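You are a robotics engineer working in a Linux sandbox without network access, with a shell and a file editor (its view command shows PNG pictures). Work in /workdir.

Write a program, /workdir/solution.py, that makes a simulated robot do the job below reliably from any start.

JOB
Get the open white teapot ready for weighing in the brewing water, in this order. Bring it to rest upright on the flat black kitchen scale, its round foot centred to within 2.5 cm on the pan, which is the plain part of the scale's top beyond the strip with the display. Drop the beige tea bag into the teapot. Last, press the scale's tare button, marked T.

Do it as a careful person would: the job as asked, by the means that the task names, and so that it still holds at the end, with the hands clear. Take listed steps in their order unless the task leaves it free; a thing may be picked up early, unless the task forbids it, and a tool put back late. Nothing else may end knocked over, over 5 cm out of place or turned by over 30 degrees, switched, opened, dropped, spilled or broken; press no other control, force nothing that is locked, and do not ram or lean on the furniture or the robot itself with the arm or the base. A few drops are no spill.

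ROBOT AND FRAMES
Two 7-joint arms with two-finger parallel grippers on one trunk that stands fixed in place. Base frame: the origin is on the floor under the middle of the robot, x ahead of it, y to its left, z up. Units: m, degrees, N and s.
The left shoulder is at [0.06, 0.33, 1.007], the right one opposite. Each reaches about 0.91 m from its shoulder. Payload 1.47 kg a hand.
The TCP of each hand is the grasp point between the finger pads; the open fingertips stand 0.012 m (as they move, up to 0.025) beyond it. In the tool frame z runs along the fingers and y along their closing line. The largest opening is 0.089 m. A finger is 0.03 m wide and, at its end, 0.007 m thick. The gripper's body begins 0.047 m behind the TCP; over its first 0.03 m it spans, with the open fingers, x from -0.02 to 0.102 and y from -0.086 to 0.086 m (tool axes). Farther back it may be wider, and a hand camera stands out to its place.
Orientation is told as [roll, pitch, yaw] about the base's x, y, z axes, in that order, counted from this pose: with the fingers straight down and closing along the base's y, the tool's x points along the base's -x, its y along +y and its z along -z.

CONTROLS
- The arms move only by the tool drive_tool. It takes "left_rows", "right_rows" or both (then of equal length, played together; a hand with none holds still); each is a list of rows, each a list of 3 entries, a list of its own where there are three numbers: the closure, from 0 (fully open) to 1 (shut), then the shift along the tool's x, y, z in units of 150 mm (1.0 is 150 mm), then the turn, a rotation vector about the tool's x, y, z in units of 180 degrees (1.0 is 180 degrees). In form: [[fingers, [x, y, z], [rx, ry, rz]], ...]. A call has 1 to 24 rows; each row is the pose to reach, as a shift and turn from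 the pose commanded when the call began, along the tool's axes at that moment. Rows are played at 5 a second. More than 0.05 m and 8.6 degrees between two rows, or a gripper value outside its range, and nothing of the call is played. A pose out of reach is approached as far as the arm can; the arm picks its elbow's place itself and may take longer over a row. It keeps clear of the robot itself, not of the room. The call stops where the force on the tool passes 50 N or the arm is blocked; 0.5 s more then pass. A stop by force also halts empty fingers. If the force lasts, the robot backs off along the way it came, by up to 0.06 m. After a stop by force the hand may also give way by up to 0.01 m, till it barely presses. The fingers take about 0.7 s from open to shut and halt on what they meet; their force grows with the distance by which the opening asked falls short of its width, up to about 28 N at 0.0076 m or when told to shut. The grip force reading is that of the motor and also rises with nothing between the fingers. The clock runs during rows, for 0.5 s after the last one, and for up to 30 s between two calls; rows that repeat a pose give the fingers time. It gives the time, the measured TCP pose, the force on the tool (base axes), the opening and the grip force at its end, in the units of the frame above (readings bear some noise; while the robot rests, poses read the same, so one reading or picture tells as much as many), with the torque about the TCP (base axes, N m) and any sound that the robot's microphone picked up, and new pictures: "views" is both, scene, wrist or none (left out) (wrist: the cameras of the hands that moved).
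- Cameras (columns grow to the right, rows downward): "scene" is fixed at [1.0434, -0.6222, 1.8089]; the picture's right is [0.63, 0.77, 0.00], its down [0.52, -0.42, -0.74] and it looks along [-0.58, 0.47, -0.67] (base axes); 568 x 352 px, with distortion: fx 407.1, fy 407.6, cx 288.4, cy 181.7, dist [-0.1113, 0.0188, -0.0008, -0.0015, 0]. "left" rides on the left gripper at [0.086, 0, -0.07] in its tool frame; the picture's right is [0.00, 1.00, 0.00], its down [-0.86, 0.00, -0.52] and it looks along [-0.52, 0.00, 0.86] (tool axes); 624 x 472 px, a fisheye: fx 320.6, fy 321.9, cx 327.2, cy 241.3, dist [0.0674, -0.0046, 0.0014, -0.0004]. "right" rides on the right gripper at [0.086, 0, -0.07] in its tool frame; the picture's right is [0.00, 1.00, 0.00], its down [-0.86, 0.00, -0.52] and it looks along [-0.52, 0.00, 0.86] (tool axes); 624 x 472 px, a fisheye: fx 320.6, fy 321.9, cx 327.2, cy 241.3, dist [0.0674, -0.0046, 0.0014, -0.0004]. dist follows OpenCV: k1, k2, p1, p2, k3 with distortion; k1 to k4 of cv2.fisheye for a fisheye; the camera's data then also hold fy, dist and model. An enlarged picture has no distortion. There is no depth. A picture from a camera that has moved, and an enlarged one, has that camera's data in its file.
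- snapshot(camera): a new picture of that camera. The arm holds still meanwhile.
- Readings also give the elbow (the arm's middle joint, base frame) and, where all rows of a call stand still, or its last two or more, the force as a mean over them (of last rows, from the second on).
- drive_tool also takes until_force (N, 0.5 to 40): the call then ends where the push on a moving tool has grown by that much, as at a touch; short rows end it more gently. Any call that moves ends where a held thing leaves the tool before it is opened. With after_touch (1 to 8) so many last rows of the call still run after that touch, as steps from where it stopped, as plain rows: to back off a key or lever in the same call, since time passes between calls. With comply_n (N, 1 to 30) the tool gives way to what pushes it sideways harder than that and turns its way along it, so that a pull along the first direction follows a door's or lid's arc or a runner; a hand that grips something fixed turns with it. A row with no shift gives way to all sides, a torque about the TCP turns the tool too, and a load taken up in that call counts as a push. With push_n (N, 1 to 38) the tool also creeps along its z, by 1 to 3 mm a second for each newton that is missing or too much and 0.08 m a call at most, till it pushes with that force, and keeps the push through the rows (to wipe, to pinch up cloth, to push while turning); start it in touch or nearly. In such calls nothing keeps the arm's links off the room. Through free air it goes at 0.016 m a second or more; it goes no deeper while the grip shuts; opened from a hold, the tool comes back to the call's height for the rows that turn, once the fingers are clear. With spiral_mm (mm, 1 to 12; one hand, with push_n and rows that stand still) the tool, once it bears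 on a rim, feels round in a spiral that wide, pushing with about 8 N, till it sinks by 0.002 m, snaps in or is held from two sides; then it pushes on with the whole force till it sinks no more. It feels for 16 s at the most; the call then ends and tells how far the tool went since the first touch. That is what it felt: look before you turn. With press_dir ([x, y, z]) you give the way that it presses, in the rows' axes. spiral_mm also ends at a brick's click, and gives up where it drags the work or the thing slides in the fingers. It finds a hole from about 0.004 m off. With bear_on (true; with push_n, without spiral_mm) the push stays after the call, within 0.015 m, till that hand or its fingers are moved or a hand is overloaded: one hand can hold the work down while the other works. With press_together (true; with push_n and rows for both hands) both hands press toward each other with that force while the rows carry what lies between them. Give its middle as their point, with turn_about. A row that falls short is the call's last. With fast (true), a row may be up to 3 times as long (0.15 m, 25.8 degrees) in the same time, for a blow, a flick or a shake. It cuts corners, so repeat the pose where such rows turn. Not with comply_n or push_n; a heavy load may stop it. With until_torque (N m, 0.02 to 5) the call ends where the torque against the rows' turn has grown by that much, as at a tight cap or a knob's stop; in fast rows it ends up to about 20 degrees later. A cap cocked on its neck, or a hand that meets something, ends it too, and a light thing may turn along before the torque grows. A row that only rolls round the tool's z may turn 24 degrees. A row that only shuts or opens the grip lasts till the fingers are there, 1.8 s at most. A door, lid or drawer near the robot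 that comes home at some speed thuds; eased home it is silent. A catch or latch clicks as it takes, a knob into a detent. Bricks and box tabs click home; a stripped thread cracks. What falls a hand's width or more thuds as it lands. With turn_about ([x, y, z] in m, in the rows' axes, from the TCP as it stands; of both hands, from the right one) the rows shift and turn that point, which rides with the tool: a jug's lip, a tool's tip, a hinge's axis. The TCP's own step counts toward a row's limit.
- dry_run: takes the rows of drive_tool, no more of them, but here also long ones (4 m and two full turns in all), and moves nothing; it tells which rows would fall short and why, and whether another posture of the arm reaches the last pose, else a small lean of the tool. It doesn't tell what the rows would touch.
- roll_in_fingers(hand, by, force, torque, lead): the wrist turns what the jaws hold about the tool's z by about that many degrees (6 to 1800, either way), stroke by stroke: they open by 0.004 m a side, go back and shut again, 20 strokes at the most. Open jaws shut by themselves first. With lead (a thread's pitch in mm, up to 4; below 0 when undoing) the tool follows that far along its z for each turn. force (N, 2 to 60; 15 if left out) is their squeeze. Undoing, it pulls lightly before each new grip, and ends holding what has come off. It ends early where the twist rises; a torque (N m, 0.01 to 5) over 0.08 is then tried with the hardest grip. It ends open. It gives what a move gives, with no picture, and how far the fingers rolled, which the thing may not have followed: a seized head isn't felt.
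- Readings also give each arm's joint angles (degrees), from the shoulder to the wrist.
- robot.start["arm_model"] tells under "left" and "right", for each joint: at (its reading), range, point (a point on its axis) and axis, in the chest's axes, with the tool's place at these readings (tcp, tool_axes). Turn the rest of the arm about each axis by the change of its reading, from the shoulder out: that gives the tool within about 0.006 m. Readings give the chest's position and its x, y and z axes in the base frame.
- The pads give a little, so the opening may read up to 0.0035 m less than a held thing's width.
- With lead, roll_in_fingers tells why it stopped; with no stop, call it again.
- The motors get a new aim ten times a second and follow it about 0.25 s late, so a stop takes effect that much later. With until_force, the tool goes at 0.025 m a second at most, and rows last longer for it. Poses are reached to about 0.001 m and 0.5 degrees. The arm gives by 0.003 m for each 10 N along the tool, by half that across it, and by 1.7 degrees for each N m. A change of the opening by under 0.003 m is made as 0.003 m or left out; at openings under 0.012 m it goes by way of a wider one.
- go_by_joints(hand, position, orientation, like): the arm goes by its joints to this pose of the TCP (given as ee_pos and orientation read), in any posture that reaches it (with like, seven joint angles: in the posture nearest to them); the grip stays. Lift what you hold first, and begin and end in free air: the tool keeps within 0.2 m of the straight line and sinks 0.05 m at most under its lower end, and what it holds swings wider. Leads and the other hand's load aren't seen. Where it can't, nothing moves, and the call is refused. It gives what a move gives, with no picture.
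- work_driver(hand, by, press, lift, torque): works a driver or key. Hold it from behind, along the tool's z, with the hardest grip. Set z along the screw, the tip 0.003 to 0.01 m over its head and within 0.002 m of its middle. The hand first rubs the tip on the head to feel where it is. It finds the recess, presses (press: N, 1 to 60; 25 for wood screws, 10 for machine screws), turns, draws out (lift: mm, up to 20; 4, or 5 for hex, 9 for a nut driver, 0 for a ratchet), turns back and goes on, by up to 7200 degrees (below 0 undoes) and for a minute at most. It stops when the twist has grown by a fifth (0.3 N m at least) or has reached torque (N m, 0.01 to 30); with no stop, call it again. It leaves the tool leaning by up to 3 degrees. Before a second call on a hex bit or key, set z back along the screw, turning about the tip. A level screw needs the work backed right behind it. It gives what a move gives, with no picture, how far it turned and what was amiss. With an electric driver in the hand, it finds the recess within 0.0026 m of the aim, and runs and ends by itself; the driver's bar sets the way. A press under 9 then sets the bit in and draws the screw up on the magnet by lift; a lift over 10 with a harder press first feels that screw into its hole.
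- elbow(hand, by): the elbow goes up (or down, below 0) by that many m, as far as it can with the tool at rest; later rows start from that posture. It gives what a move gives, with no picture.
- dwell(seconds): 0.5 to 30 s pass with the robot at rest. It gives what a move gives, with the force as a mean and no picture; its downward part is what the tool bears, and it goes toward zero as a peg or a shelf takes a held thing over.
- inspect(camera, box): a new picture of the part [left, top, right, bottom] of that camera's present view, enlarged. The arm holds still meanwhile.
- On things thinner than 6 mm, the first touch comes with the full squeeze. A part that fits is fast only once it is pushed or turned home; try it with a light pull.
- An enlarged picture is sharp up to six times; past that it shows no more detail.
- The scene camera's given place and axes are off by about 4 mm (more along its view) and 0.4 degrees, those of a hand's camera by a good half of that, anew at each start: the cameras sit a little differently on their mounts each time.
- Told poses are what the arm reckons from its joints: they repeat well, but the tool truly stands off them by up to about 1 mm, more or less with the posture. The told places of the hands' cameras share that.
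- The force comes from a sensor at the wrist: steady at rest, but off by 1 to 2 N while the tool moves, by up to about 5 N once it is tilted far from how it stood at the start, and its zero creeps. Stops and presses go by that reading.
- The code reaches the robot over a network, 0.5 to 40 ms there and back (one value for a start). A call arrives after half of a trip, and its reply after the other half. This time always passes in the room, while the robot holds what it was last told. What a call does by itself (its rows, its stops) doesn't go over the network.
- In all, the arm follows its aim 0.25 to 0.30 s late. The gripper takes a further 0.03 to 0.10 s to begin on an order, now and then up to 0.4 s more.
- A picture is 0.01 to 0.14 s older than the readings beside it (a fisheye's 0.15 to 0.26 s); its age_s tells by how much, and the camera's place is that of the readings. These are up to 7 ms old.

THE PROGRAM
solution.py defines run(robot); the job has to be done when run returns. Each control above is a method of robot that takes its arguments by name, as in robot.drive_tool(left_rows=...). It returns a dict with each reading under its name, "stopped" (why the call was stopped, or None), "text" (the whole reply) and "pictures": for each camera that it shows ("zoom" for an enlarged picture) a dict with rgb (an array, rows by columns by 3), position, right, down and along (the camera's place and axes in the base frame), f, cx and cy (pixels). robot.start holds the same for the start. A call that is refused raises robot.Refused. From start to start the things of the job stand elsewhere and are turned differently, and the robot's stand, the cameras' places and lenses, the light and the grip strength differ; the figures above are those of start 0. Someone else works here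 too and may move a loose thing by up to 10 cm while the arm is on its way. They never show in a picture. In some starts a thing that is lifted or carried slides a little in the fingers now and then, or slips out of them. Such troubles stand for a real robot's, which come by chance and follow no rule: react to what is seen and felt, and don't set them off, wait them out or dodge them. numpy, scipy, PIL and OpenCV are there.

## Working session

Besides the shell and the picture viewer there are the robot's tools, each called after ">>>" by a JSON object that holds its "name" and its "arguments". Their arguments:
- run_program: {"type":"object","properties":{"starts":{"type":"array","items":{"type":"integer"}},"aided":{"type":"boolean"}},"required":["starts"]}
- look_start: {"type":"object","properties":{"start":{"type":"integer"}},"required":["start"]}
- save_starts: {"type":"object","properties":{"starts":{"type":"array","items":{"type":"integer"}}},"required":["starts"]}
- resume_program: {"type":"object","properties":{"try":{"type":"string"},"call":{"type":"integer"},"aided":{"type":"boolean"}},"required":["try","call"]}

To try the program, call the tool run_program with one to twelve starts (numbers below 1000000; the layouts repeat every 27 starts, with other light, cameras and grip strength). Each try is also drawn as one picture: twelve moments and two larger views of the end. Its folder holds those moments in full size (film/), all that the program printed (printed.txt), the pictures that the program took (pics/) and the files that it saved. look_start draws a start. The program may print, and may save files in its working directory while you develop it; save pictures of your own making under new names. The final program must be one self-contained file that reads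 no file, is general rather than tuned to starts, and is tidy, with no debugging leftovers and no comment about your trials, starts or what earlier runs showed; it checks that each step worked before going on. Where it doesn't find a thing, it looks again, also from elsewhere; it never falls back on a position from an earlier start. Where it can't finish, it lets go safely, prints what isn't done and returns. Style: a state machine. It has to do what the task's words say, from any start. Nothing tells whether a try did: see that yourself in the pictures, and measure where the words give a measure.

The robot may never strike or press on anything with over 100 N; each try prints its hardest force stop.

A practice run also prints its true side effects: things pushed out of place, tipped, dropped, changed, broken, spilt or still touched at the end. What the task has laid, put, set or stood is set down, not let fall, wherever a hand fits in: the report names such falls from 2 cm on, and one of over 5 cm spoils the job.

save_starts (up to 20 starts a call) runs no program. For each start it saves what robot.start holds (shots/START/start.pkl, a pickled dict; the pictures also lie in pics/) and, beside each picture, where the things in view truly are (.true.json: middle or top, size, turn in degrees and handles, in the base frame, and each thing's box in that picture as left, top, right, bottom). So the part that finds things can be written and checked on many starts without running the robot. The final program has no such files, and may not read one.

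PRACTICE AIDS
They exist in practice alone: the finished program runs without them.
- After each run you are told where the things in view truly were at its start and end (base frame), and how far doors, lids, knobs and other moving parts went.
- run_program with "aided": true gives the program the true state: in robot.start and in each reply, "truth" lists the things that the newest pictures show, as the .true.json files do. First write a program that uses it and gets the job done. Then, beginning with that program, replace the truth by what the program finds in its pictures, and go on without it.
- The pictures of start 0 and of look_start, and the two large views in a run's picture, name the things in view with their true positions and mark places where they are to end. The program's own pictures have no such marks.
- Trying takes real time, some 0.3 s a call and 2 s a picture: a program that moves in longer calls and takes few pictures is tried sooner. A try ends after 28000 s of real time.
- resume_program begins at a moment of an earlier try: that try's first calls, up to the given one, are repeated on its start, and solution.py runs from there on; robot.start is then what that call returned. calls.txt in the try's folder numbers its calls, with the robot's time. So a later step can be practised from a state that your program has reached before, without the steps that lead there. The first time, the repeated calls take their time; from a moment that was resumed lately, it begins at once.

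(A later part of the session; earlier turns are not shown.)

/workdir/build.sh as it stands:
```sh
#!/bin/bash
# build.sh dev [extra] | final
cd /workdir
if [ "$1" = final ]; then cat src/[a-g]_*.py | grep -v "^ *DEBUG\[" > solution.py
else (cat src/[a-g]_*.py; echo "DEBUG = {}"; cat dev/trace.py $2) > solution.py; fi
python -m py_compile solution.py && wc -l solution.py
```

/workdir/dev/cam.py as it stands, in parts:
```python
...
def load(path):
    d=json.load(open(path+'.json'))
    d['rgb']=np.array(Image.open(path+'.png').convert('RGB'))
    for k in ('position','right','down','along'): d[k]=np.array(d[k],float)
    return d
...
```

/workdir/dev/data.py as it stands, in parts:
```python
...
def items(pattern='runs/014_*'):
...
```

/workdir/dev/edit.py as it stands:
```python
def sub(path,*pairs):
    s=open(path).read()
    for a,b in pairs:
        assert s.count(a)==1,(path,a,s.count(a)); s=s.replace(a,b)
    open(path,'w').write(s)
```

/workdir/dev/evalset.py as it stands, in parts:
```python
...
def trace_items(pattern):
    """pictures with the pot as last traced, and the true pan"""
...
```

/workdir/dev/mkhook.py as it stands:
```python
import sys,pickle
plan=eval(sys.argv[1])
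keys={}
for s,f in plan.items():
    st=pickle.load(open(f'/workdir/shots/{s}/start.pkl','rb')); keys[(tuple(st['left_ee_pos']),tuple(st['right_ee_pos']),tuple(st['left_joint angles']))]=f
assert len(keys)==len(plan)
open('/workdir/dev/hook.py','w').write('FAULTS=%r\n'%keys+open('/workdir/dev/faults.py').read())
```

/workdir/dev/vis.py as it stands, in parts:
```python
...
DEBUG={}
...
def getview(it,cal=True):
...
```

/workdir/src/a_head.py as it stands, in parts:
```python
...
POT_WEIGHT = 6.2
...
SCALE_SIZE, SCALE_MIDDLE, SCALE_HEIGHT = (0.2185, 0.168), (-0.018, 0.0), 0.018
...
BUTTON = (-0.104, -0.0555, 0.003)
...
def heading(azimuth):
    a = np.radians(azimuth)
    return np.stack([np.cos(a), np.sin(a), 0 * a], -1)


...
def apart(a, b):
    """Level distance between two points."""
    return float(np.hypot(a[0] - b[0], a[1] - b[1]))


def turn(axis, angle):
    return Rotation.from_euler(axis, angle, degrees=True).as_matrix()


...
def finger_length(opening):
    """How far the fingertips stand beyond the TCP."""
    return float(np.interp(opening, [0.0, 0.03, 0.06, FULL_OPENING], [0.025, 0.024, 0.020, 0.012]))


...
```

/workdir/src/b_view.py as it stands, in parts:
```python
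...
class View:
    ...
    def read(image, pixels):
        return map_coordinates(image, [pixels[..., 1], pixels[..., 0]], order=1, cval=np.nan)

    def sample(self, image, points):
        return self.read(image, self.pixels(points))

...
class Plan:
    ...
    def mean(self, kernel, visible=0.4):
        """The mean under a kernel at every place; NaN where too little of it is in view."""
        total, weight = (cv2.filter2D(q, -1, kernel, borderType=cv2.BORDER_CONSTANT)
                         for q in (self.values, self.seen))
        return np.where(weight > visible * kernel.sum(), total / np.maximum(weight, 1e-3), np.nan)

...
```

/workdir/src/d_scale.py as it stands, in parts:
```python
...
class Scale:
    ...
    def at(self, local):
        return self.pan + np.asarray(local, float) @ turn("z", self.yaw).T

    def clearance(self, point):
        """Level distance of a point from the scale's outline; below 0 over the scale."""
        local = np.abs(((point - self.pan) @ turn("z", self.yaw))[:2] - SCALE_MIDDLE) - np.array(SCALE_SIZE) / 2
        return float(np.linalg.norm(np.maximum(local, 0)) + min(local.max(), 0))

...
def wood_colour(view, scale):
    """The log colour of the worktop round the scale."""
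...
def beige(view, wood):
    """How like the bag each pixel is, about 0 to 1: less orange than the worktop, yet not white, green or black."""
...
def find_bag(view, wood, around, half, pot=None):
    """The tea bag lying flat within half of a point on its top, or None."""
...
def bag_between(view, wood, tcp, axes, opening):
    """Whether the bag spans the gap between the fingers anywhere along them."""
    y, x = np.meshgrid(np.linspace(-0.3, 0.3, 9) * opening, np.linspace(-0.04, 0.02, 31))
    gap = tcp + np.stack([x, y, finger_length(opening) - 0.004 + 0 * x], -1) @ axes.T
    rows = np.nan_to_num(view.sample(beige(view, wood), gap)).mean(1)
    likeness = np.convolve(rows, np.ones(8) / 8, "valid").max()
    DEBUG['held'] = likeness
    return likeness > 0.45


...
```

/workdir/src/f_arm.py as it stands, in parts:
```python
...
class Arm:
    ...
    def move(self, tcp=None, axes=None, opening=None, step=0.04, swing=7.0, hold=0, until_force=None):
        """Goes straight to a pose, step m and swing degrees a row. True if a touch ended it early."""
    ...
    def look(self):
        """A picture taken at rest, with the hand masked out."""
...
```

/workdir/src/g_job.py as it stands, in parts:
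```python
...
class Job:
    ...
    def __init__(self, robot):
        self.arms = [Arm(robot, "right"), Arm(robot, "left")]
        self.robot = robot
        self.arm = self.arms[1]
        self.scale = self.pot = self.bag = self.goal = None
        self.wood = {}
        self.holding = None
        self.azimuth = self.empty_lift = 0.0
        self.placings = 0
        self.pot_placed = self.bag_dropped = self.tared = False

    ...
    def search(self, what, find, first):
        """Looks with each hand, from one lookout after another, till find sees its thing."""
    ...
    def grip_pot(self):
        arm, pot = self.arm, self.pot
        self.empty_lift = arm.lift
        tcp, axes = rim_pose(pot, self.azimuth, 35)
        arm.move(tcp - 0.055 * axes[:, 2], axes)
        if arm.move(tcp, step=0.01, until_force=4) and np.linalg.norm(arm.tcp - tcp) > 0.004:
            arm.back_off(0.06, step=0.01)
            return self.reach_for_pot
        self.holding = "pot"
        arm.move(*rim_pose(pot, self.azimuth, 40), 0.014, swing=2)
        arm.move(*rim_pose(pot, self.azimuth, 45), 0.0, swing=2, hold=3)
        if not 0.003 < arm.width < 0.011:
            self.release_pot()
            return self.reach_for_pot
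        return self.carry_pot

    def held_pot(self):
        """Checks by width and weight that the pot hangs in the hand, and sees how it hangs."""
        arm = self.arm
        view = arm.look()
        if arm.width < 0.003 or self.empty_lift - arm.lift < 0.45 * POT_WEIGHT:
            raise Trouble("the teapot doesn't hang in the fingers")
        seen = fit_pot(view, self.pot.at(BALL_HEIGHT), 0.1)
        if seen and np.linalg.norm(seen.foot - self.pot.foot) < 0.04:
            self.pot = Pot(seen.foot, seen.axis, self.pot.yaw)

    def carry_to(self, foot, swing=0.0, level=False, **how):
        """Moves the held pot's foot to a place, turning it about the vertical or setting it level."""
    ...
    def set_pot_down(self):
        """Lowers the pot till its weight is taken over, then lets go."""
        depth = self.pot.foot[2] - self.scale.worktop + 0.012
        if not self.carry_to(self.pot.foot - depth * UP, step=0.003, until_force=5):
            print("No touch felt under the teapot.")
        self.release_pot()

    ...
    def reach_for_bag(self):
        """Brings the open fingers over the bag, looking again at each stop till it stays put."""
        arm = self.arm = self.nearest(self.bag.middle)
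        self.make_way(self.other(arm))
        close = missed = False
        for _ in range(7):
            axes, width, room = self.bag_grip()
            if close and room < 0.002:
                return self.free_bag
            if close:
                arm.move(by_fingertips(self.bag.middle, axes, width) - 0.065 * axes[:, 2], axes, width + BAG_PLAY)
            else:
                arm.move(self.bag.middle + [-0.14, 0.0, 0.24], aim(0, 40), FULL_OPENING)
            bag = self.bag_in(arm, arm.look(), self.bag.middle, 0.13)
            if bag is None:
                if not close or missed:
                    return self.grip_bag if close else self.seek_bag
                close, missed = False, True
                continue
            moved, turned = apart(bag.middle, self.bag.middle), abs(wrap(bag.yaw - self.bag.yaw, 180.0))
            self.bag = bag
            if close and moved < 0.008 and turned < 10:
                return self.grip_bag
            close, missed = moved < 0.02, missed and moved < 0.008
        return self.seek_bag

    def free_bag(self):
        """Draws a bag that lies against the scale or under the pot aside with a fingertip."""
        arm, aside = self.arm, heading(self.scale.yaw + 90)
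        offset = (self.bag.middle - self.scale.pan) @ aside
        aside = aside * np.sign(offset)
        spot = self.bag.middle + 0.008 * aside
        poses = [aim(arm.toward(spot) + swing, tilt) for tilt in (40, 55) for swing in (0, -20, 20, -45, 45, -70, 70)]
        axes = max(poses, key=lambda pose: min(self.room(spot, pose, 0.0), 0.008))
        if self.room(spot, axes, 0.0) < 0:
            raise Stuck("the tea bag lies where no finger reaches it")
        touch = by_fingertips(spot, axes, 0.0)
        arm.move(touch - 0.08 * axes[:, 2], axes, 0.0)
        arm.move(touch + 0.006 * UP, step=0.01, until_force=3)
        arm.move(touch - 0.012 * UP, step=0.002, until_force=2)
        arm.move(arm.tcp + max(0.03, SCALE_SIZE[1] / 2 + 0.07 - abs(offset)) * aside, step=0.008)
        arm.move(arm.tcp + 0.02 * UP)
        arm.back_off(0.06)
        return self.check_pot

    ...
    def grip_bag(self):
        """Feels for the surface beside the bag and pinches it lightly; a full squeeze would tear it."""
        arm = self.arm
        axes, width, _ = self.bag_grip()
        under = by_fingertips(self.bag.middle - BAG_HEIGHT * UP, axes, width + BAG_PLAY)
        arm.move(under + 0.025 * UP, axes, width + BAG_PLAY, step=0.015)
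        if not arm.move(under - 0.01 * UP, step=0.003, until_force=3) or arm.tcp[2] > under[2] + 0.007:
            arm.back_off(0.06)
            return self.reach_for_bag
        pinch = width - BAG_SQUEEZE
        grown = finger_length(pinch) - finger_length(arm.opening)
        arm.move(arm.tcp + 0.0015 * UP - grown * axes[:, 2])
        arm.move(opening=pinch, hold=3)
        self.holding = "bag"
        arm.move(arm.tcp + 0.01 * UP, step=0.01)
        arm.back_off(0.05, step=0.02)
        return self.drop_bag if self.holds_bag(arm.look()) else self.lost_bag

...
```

View /tmp/m.png

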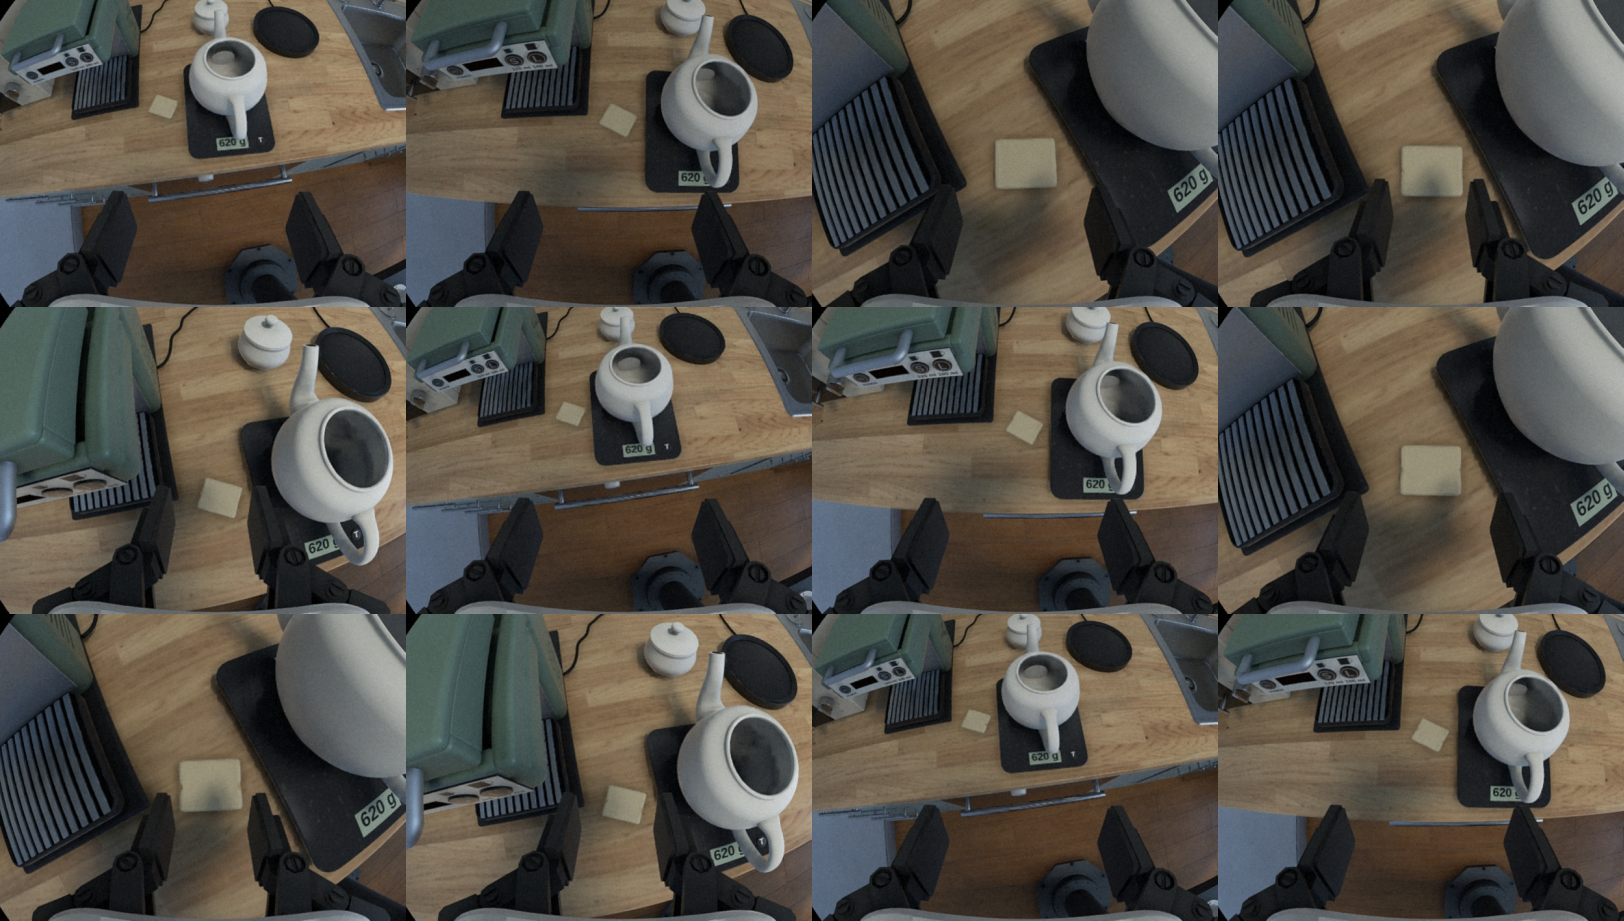

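```bash
cd /workdir && python - <<'EOF'
exec(open('/workdir/dev/vis.py').read())
L=pickle.load(open('runs/019_start12/log.pkl','rb'))
for n in (53,86,116,176):
    for k in range(n+1,n+7):
        o=L[k]; R=ori(*o['left_orientation']); w=o['left_gripper_width']; p=np.array(o['left_ee_pos'])
        print(k,o['t'],np.round(p+R@[-0.015,0,finger_length(w)],4),o['left_orientation'],o['left_contact_force'],w,o['left_grasp_force'],(o['stopped'] or '')[:40])
    print()
EOF
```

```text
54 76.3 [0.6485 0.3686 0.9352] [0.5, 40.2, -159.3] [-0.5, 0.4, 0.2] 0.0638 0.0 
55 79.0 [0.6483 0.3698 0.9098] [0.4, 40.2, -159.3] [-0.1, -0.3, 1.0] 0.0638 0.4 stopped in row 11 (left hand): the force
56 79.8 [0.6458 0.3679 0.9142] [0.4, 40.2, -159.3] [0.2, -0.2, -0.1] 0.0638 0.1 
57 81.5 [0.6485 0.369  0.9109] [0.4, 40.2, -159.3] [0.1, -0.1, 0.2] 0.0338 0.2 
58 82.5 [0.6481 0.3691 0.921 ] [0.5, 40.2, -159.3] [0.1, 0.0, -0.2] 0.0338 0.1 
59 83.8 [0.6181 0.3577 0.9595] [0.5, 40.0, -159.4] [0.2, -0.3, -0.2] 0.0338 0.4 

87 115.1 [0.7266 0.3114 0.9354] [0.1, 39.9, 151.4] [0.0, -0.1, -0.1] 0.0741 0.1 
88 117.4 [0.7265 0.3106 0.9164] [0.3, 39.8, 151.5] [-0.1, -0.1, 0.5] 0.0741 0.1 stopped in row 9 (left hand): the force 
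89 118.2 [0.7226 0.3125 0.9221] [0.1, 39.8, 151.4] [0.4, 0.0, -0.2] 0.0741 0.1 
90 120.0 [0.7259 0.3105 0.9177] [0.1, 39.8, 151.4] [0.6, 0.0, 0.1] 0.0448 0.4 
91 120.9 [0.7261 0.3111 0.9285] [0.1, 39.8, 151.4] [0.3, 0.1, -0.2] 0.0448 0.1 
92 122.3 [0.6977 0.327  0.9666] [0.1, 39.8, 151.5] [0.1, -0.1, -0.1] 0.0448 0.1 

117 151.9 [0.7259 0.3099 0.9341] [0.1, 39.7, 150.7] [0.1, 0.2, 0.0] 0.0741 0.1 
118 154.4 [0.7257 0.3115 0.9151] [0.2, 39.7, 150.7] [-0.2, 0.9, 0.5] 0.0741 0.0 stopped in row 10 (left hand): the force
119 155.3 [0.722  0.3119 0.9202] [0.1, 39.7, 150.7] [0.1, 0.1, -0.4] 0.0741 0.1 
120 161.4 [0.7253 0.3101 0.9167] [0.1, 39.7, 150.7] [0.2, 0.3, -0.2] 0.0448 0.0 
121 162.4 [0.7255 0.3097 0.9262] [0.1, 39.7, 150.7] [0.2, -0.4, -0.4] 0.0448 0.0 
122 163.6 [0.6979 0.3262 0.9646] [0.1, 39.7, 150.7] [0.1, 0.1, 0.1] 0.0448 0.0 

177 231.7 [0.7263 0.3122 0.9346] [-0.2, 40.0, 151.9] [0.0, 0.2, 0.0] 0.0741 0.1 
178 234.3 [0.7261 0.3135 0.9114] [0.0, 40.0, 152.0] [-0.7, 2.4, 1.0] 0.0737 0.1 stopped in row 10 (left hand): the force
179 235.1 [0.7229 0.3139 0.9174] [-0.2, 40.0, 151.9] [0.1, 0.2, 0.0] 0.0741 0.1 
180 241.2 [0.7263 0.3123 0.9128] [-0.2, 40.0, 151.9] [-0.1, 0.4, 0.1] 0.0448 0.7 
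181 242.2 [0.7257 0.3123 0.9228] [-0.2, 40.0, 151.9] [0.0, 0.4, -0.5] 0.0448 0.1 
182 243.5 [0.6974 0.3275 0.9611] [-0.2, 40.0, 151.9] [-0.1, 0.4, -0.3] 0.0448 0.4 
```

```bash
cd /workdir && python - <<'EOF'
import sys; sys.path.insert(0,'dev')
from edit import sub
sub('src/d_scale.py',
('''    """Whether the bag spans the gap between the fingers anywhere along them."""
    y, x = np.meshgrid(np.linspace(-0.3, 0.3, 9) * opening, np.linspace(-0.04, 0.02, 31))''',
'''    """Whether the bag fills the gap from pad to pad anywhere along the fingers."""
    y, x = np.meshgrid(np.linspace(-0.42, 0.42, 9) * opening, np.linspace(-0.04, 0.02, 31))'''),
('''    rows = np.nan_to_num(view.sample(beige(view, wood), gap)).mean(1)
    likeness = np.convolve(rows, np.ones(8) / 8, "valid").max()
''','''    samples = np.nan_to_num(view.sample(beige(view, wood), gap)).astype(np.float32)
    likeness = cv2.blur(samples, (1, 9))[4:-4].min(1).max()
'''))
sub('src/g_job.py',
("        self.wood = {}\n","        self.wood, self.snags = {}, []\n"),
("            if close and room < 0.002:\n","            if close and (room < 0.002 or any(apart(snag, self.bag.middle) < 0.008 for snag in self.snags)):\n"),
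('''        """Draws a bag that lies against the scale or under the pot aside with a fingertip."""
        arm, aside = self.arm, heading(self.scale.yaw + 90)
        offset = (self.bag.middle - self.scale.pan) @ aside
        aside = aside * np.sign(offset)
        spot = self.bag.middle + 0.008 * aside
''','''        """Draws a bag that is hemmed in with a fingertip: off the scale's side, then toward its front."""
        arm, (ahead, left, _) = self.arm, self.scale.local(self.bag.middle)
        side = np.sign(left)
        spot = self.bag.middle + 0.008 * side * heading(self.scale.yaw + 90)
'''),
('''        arm.move(arm.tcp + max(0.03, SCALE_SIZE[1] / 2 + 0.07 - abs(offset)) * aside, step=0.008)
''','''        start = arm.tcp
        for x, y in ((ahead, max(abs(left), SCALE_SIZE[1] / 2 + 0.04)), (BUTTON[0] + 0.03, SCALE_SIZE[1] / 2 + 0.08)):
            if arm.move(start + (self.scale.at([x, side * y, 0.0]) - self.bag.middle) * [1, 1, 0], until_force=7):
                break
'''),
('''or arm.tcp[2] > under[2] + 0.007:
''','''or arm.tcp[2] > under[2] + 0.004:
            self.snags.append(self.bag.middle)
'''),
)
sub('src/d_scale.py',
('''    def clearance(self, point):''','''    def local(self, point):
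        return (point - self.pan) @ turn("z", self.yaw)

    def clearance(self, point):'''),
('''        local = np.abs(((point - self.pan) @ turn("z", self.yaw))[:2] - SCALE_MIDDLE) - np.array(SCALE_SIZE) / 2
        return float(np.linalg.norm(np.maximum(local, 0)) + min(local.max(), 0))''',
'''        beyond = np.abs(self.local(point)[:2] - SCALE_MIDDLE) - np.array(SCALE_SIZE) / 2
        return float(np.linalg.norm(np.maximum(beyond, 0)) + min(beyond.max(), 0))'''))
EOF
cat > /tmp/v6.py <<'EOF'
exec(open('/workdir/dev/evalset.py').read())
W={}; out={}
for it in trace_items('runs/01[6789]_*'):
    k=(it['run'],it['cam'])
    if 'find_bag' in it['what'] and k not in W: W[k]=wood_colour(getview(it),Scale(it['pan'],-2))
    if 'bag_between' not in it['what']: continue
    v=getview(it); bag_between(v,W[k],v.p,v.R,v.w); h=DEBUG['held']
    b=find_bag(v,W[k],np.r_[v.p[:2]+[0.03,0],0.918],0.2,it['pot'])
    out.setdefault(it['run'],[]).append('%.2f%s'%(h,'L' if b else ''))
for k,v in out.items(): print(k[:3]+k[9:],*v,end=' | ')
EOF
python /tmp/v6.py; python - <<'EOF'
import pickle,re,glob,sys
sys.path.insert(0,'/workdir/dev')
exec(open('/workdir/dev/vis.py').read())
z=[]
for r in sorted(glob.glob('/workdir/runs/01[6789]_*')):
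    txt=open(r+'/full.txt').read(); L=pickle.load(open(r+'/log.pkl','rb'))
    m=re.search(r'find_bag bag \[\S+\s+\S+\s+([\d.]+)\s*\].*\n\[(\d+) [\d.]+\] STATE grip_bag',txt)
    if not m: continue
    o=L[int(m.group(2))+2]; R=ori(*o['left_orientation'])
    z.append((np.array(o['left_ee_pos'])+R@[-0.015,0,finger_length(o['left_gripper_width'])])[2]-(float(m.group(1))-0.008))
print('\ntouch height over expected (mm):',np.round(np.sort(z)*1000,1))
EOF
```

```text
01612 0.69 0.78 | 01614 0.76 0.61 | 01615 0.71 0.59 | 01616 0.69 0.62 | 01618 0.60 0.58 | 01619 0.82 0.70 | 01620 0.75 0.79 | 01721 0.87 0.95 | 01723 0.77 0.70 | 01724 0.72 0.64 | 01725 0.85 0.76 | 01726 0.84 0.69 | 01727 0.77 0.80 | 01728 0.71 0.72 | 01729 0.61 0.72 | 01730 0.60 0.63 | 01731 0.81 0.69 | 01732 0.74 0.79 | 01733 0.70 0.69 | 0180 0.78 0.61 | 0181 0.75 0.81 | 01810 0.68 0.06L 0.70 0.64 | 01811 0.73 0.74 0.69 0.77 0.67 | 0182 0.65 0.61 | 0185 0.96 0.89 | 0186 0.88 0.25L 0.73 0.60 | 0187 0.82 0.09L 0.79 0.65 | 0189 0.80 0.84 | 01910 0.65 0.71 0.74 0.64 | 01911 0.77 0.67 0.66 0.64 | 01912 0.71 0.84 0.08L 0.11L 0.11L 0.13L 0.12L 0.06L 0.85 0.77 | 01914 0.77 0.62 0.79 0.68 | 0196 0.79 0.64 0.79 0.63 | 0199 0.81 0.79 0.82 0.71 | 
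touch height over expected (mm): [-0.4 -0.4  0.   0.1  0.4  0.6  0.6  0.7  1.   1.   1.1  1.3  1.3  1.4
  1.4  1.5  1.5  1.5  1.6  1.7  1.7  1.8  1.8  1.8  1.9  2.   2.2  2.2
  2.3  2.5  2.6  2.6  2.6  2.7]
```

```bash
cd /workdir && grep -n "snags\|0\.45\|except\|def local" src/*.py && sed -n '/def let_go/,/def recover/p' src/g_job.py
```

```text
src/d_scale.py:13:    def local(self, point):
src/d_scale.py:147:    return likeness > 0.45
src/g_job.py:34:        self.wood, self.snags = {}, []
src/g_job.py:49:            except (Trouble, self.robot.Refused) as trouble:
src/g_job.py:52:            except Stuck as reason:
src/g_job.py:243:        if arm.width < 0.003 or self.empty_lift - arm.lift < 0.45 * POT_WEIGHT:
src/g_job.py:362:            if close and (room < 0.002 or any(apart(snag, self.bag.middle) < 0.008 for snag in self.snags)):
src/g_job.py:415:            self.snags.append(self.bag.middle)
src/g_job.py:499:        elif self.holding == "pot" and arm.width > 0.003 and self.empty_lift - arm.lift > 0.45 * POT_WEIGHT:
src/g_job.py:516:        except (Trouble, Stuck, self.robot.Refused) as trouble:
    def let_go(self):
        """Sets down what a hand still holds."""
        arm = self.arm
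        arm.rest()
        if self.holding == "bag":
            self.put_bag_down()
        elif self.holding == "pot" and arm.width > 0.003 and self.empty_lift - arm.lift > 0.45 * POT_WEIGHT:
            self.set_pot_down()
        elif self.holding == "pot":
            self.release_pot()
        else:
            arm.back_off(0.03, step=0.01)

    def recover(self):
```

```bash
cd /workdir && python - <<'EOF'
import sys; sys.path.insert(0,'dev')
from edit import sub
sub('src/d_scale.py',("    return likeness > 0.45","    return likeness > 0.4"))
sub('src/g_job.py',
("arm.tcp[2] > under[2] + 0.004:","arm.tcp[2] > under[2] + 0.0045 + 0.001 * len(self.snags):"),
('''            except (Trouble, self.robot.Refused) as trouble:
                print(f"{name}: {trouble}")
                state = self.recover
            except Stuck as reason:
                print(f"Giving up: {reason}.")
                state = None
''','''            except Stuck as reason:
                print(f"Giving up: {reason}.")
                state = None
            except Exception as trouble:
                print(f"Trouble in {name}: {trouble}")
                state = self.recover
'''),
("        except (Trouble, Stuck, self.robot.Refused) as trouble:","        except Exception as trouble:"),
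("        self.robot = robot\n",""),
("self.scale = self.pot = self.bag = self.goal = None","self.scale = self.pot = self.bag = self.origin = self.goal = None"),
('''        self.empty_lift = arm.lift
''','''        self.empty_lift, self.origin = arm.lift, pot.foot
'''),
('''    def held_pot(self):
        """Checks by width and weight that the pot hangs in the hand, and sees how it hangs."""
        arm = self.arm
        view = arm.look()
        if arm.width < 0.003 or self.empty_lift - arm.lift < 0.45 * POT_WEIGHT:
''','''    def bears_pot(self):
        return self.arm.width > 0.003 and self.empty_lift - self.arm.lift > 0.45 * POT_WEIGHT

    def held_pot(self):
        """Checks by width and weight that the pot hangs in the hand, and sees how it hangs."""
        view = self.arm.look()
        if not self.bears_pot():
'''),
('''        elif self.holding == "pot" and arm.width > 0.003 and self.empty_lift - arm.lift > 0.45 * POT_WEIGHT:
            self.set_pot_down()
''','''        elif self.holding == "pot" and self.bears_pot():
            if abs(self.scale.clearance(self.pot.foot)) < 0.05:
                self.carry_to(np.r_[self.origin[:2], self.pot.foot[2]], step=0.01)
            self.set_pot_down()
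'''),
('''        """Sets down what a hand still holds."""''','''        """Sets down what a hand still holds, but not on the scale's edge."""'''),
)
EOF
python dev/mkhook.py "{0:('potout',0.03),1:('potout',0.012),2:('potout',-0.02),3:('potslide',0.0,0.014),4:('potslide',-0.03,0.014),5:('pottrouble',0.0),7:('potout',-0.05),12:('bag',4,0.8),13:('bag',4,0.88),8:('bag',4,0.73)}" && ./build.sh dev dev/hook.py
```

```text
1265 solution.py
```

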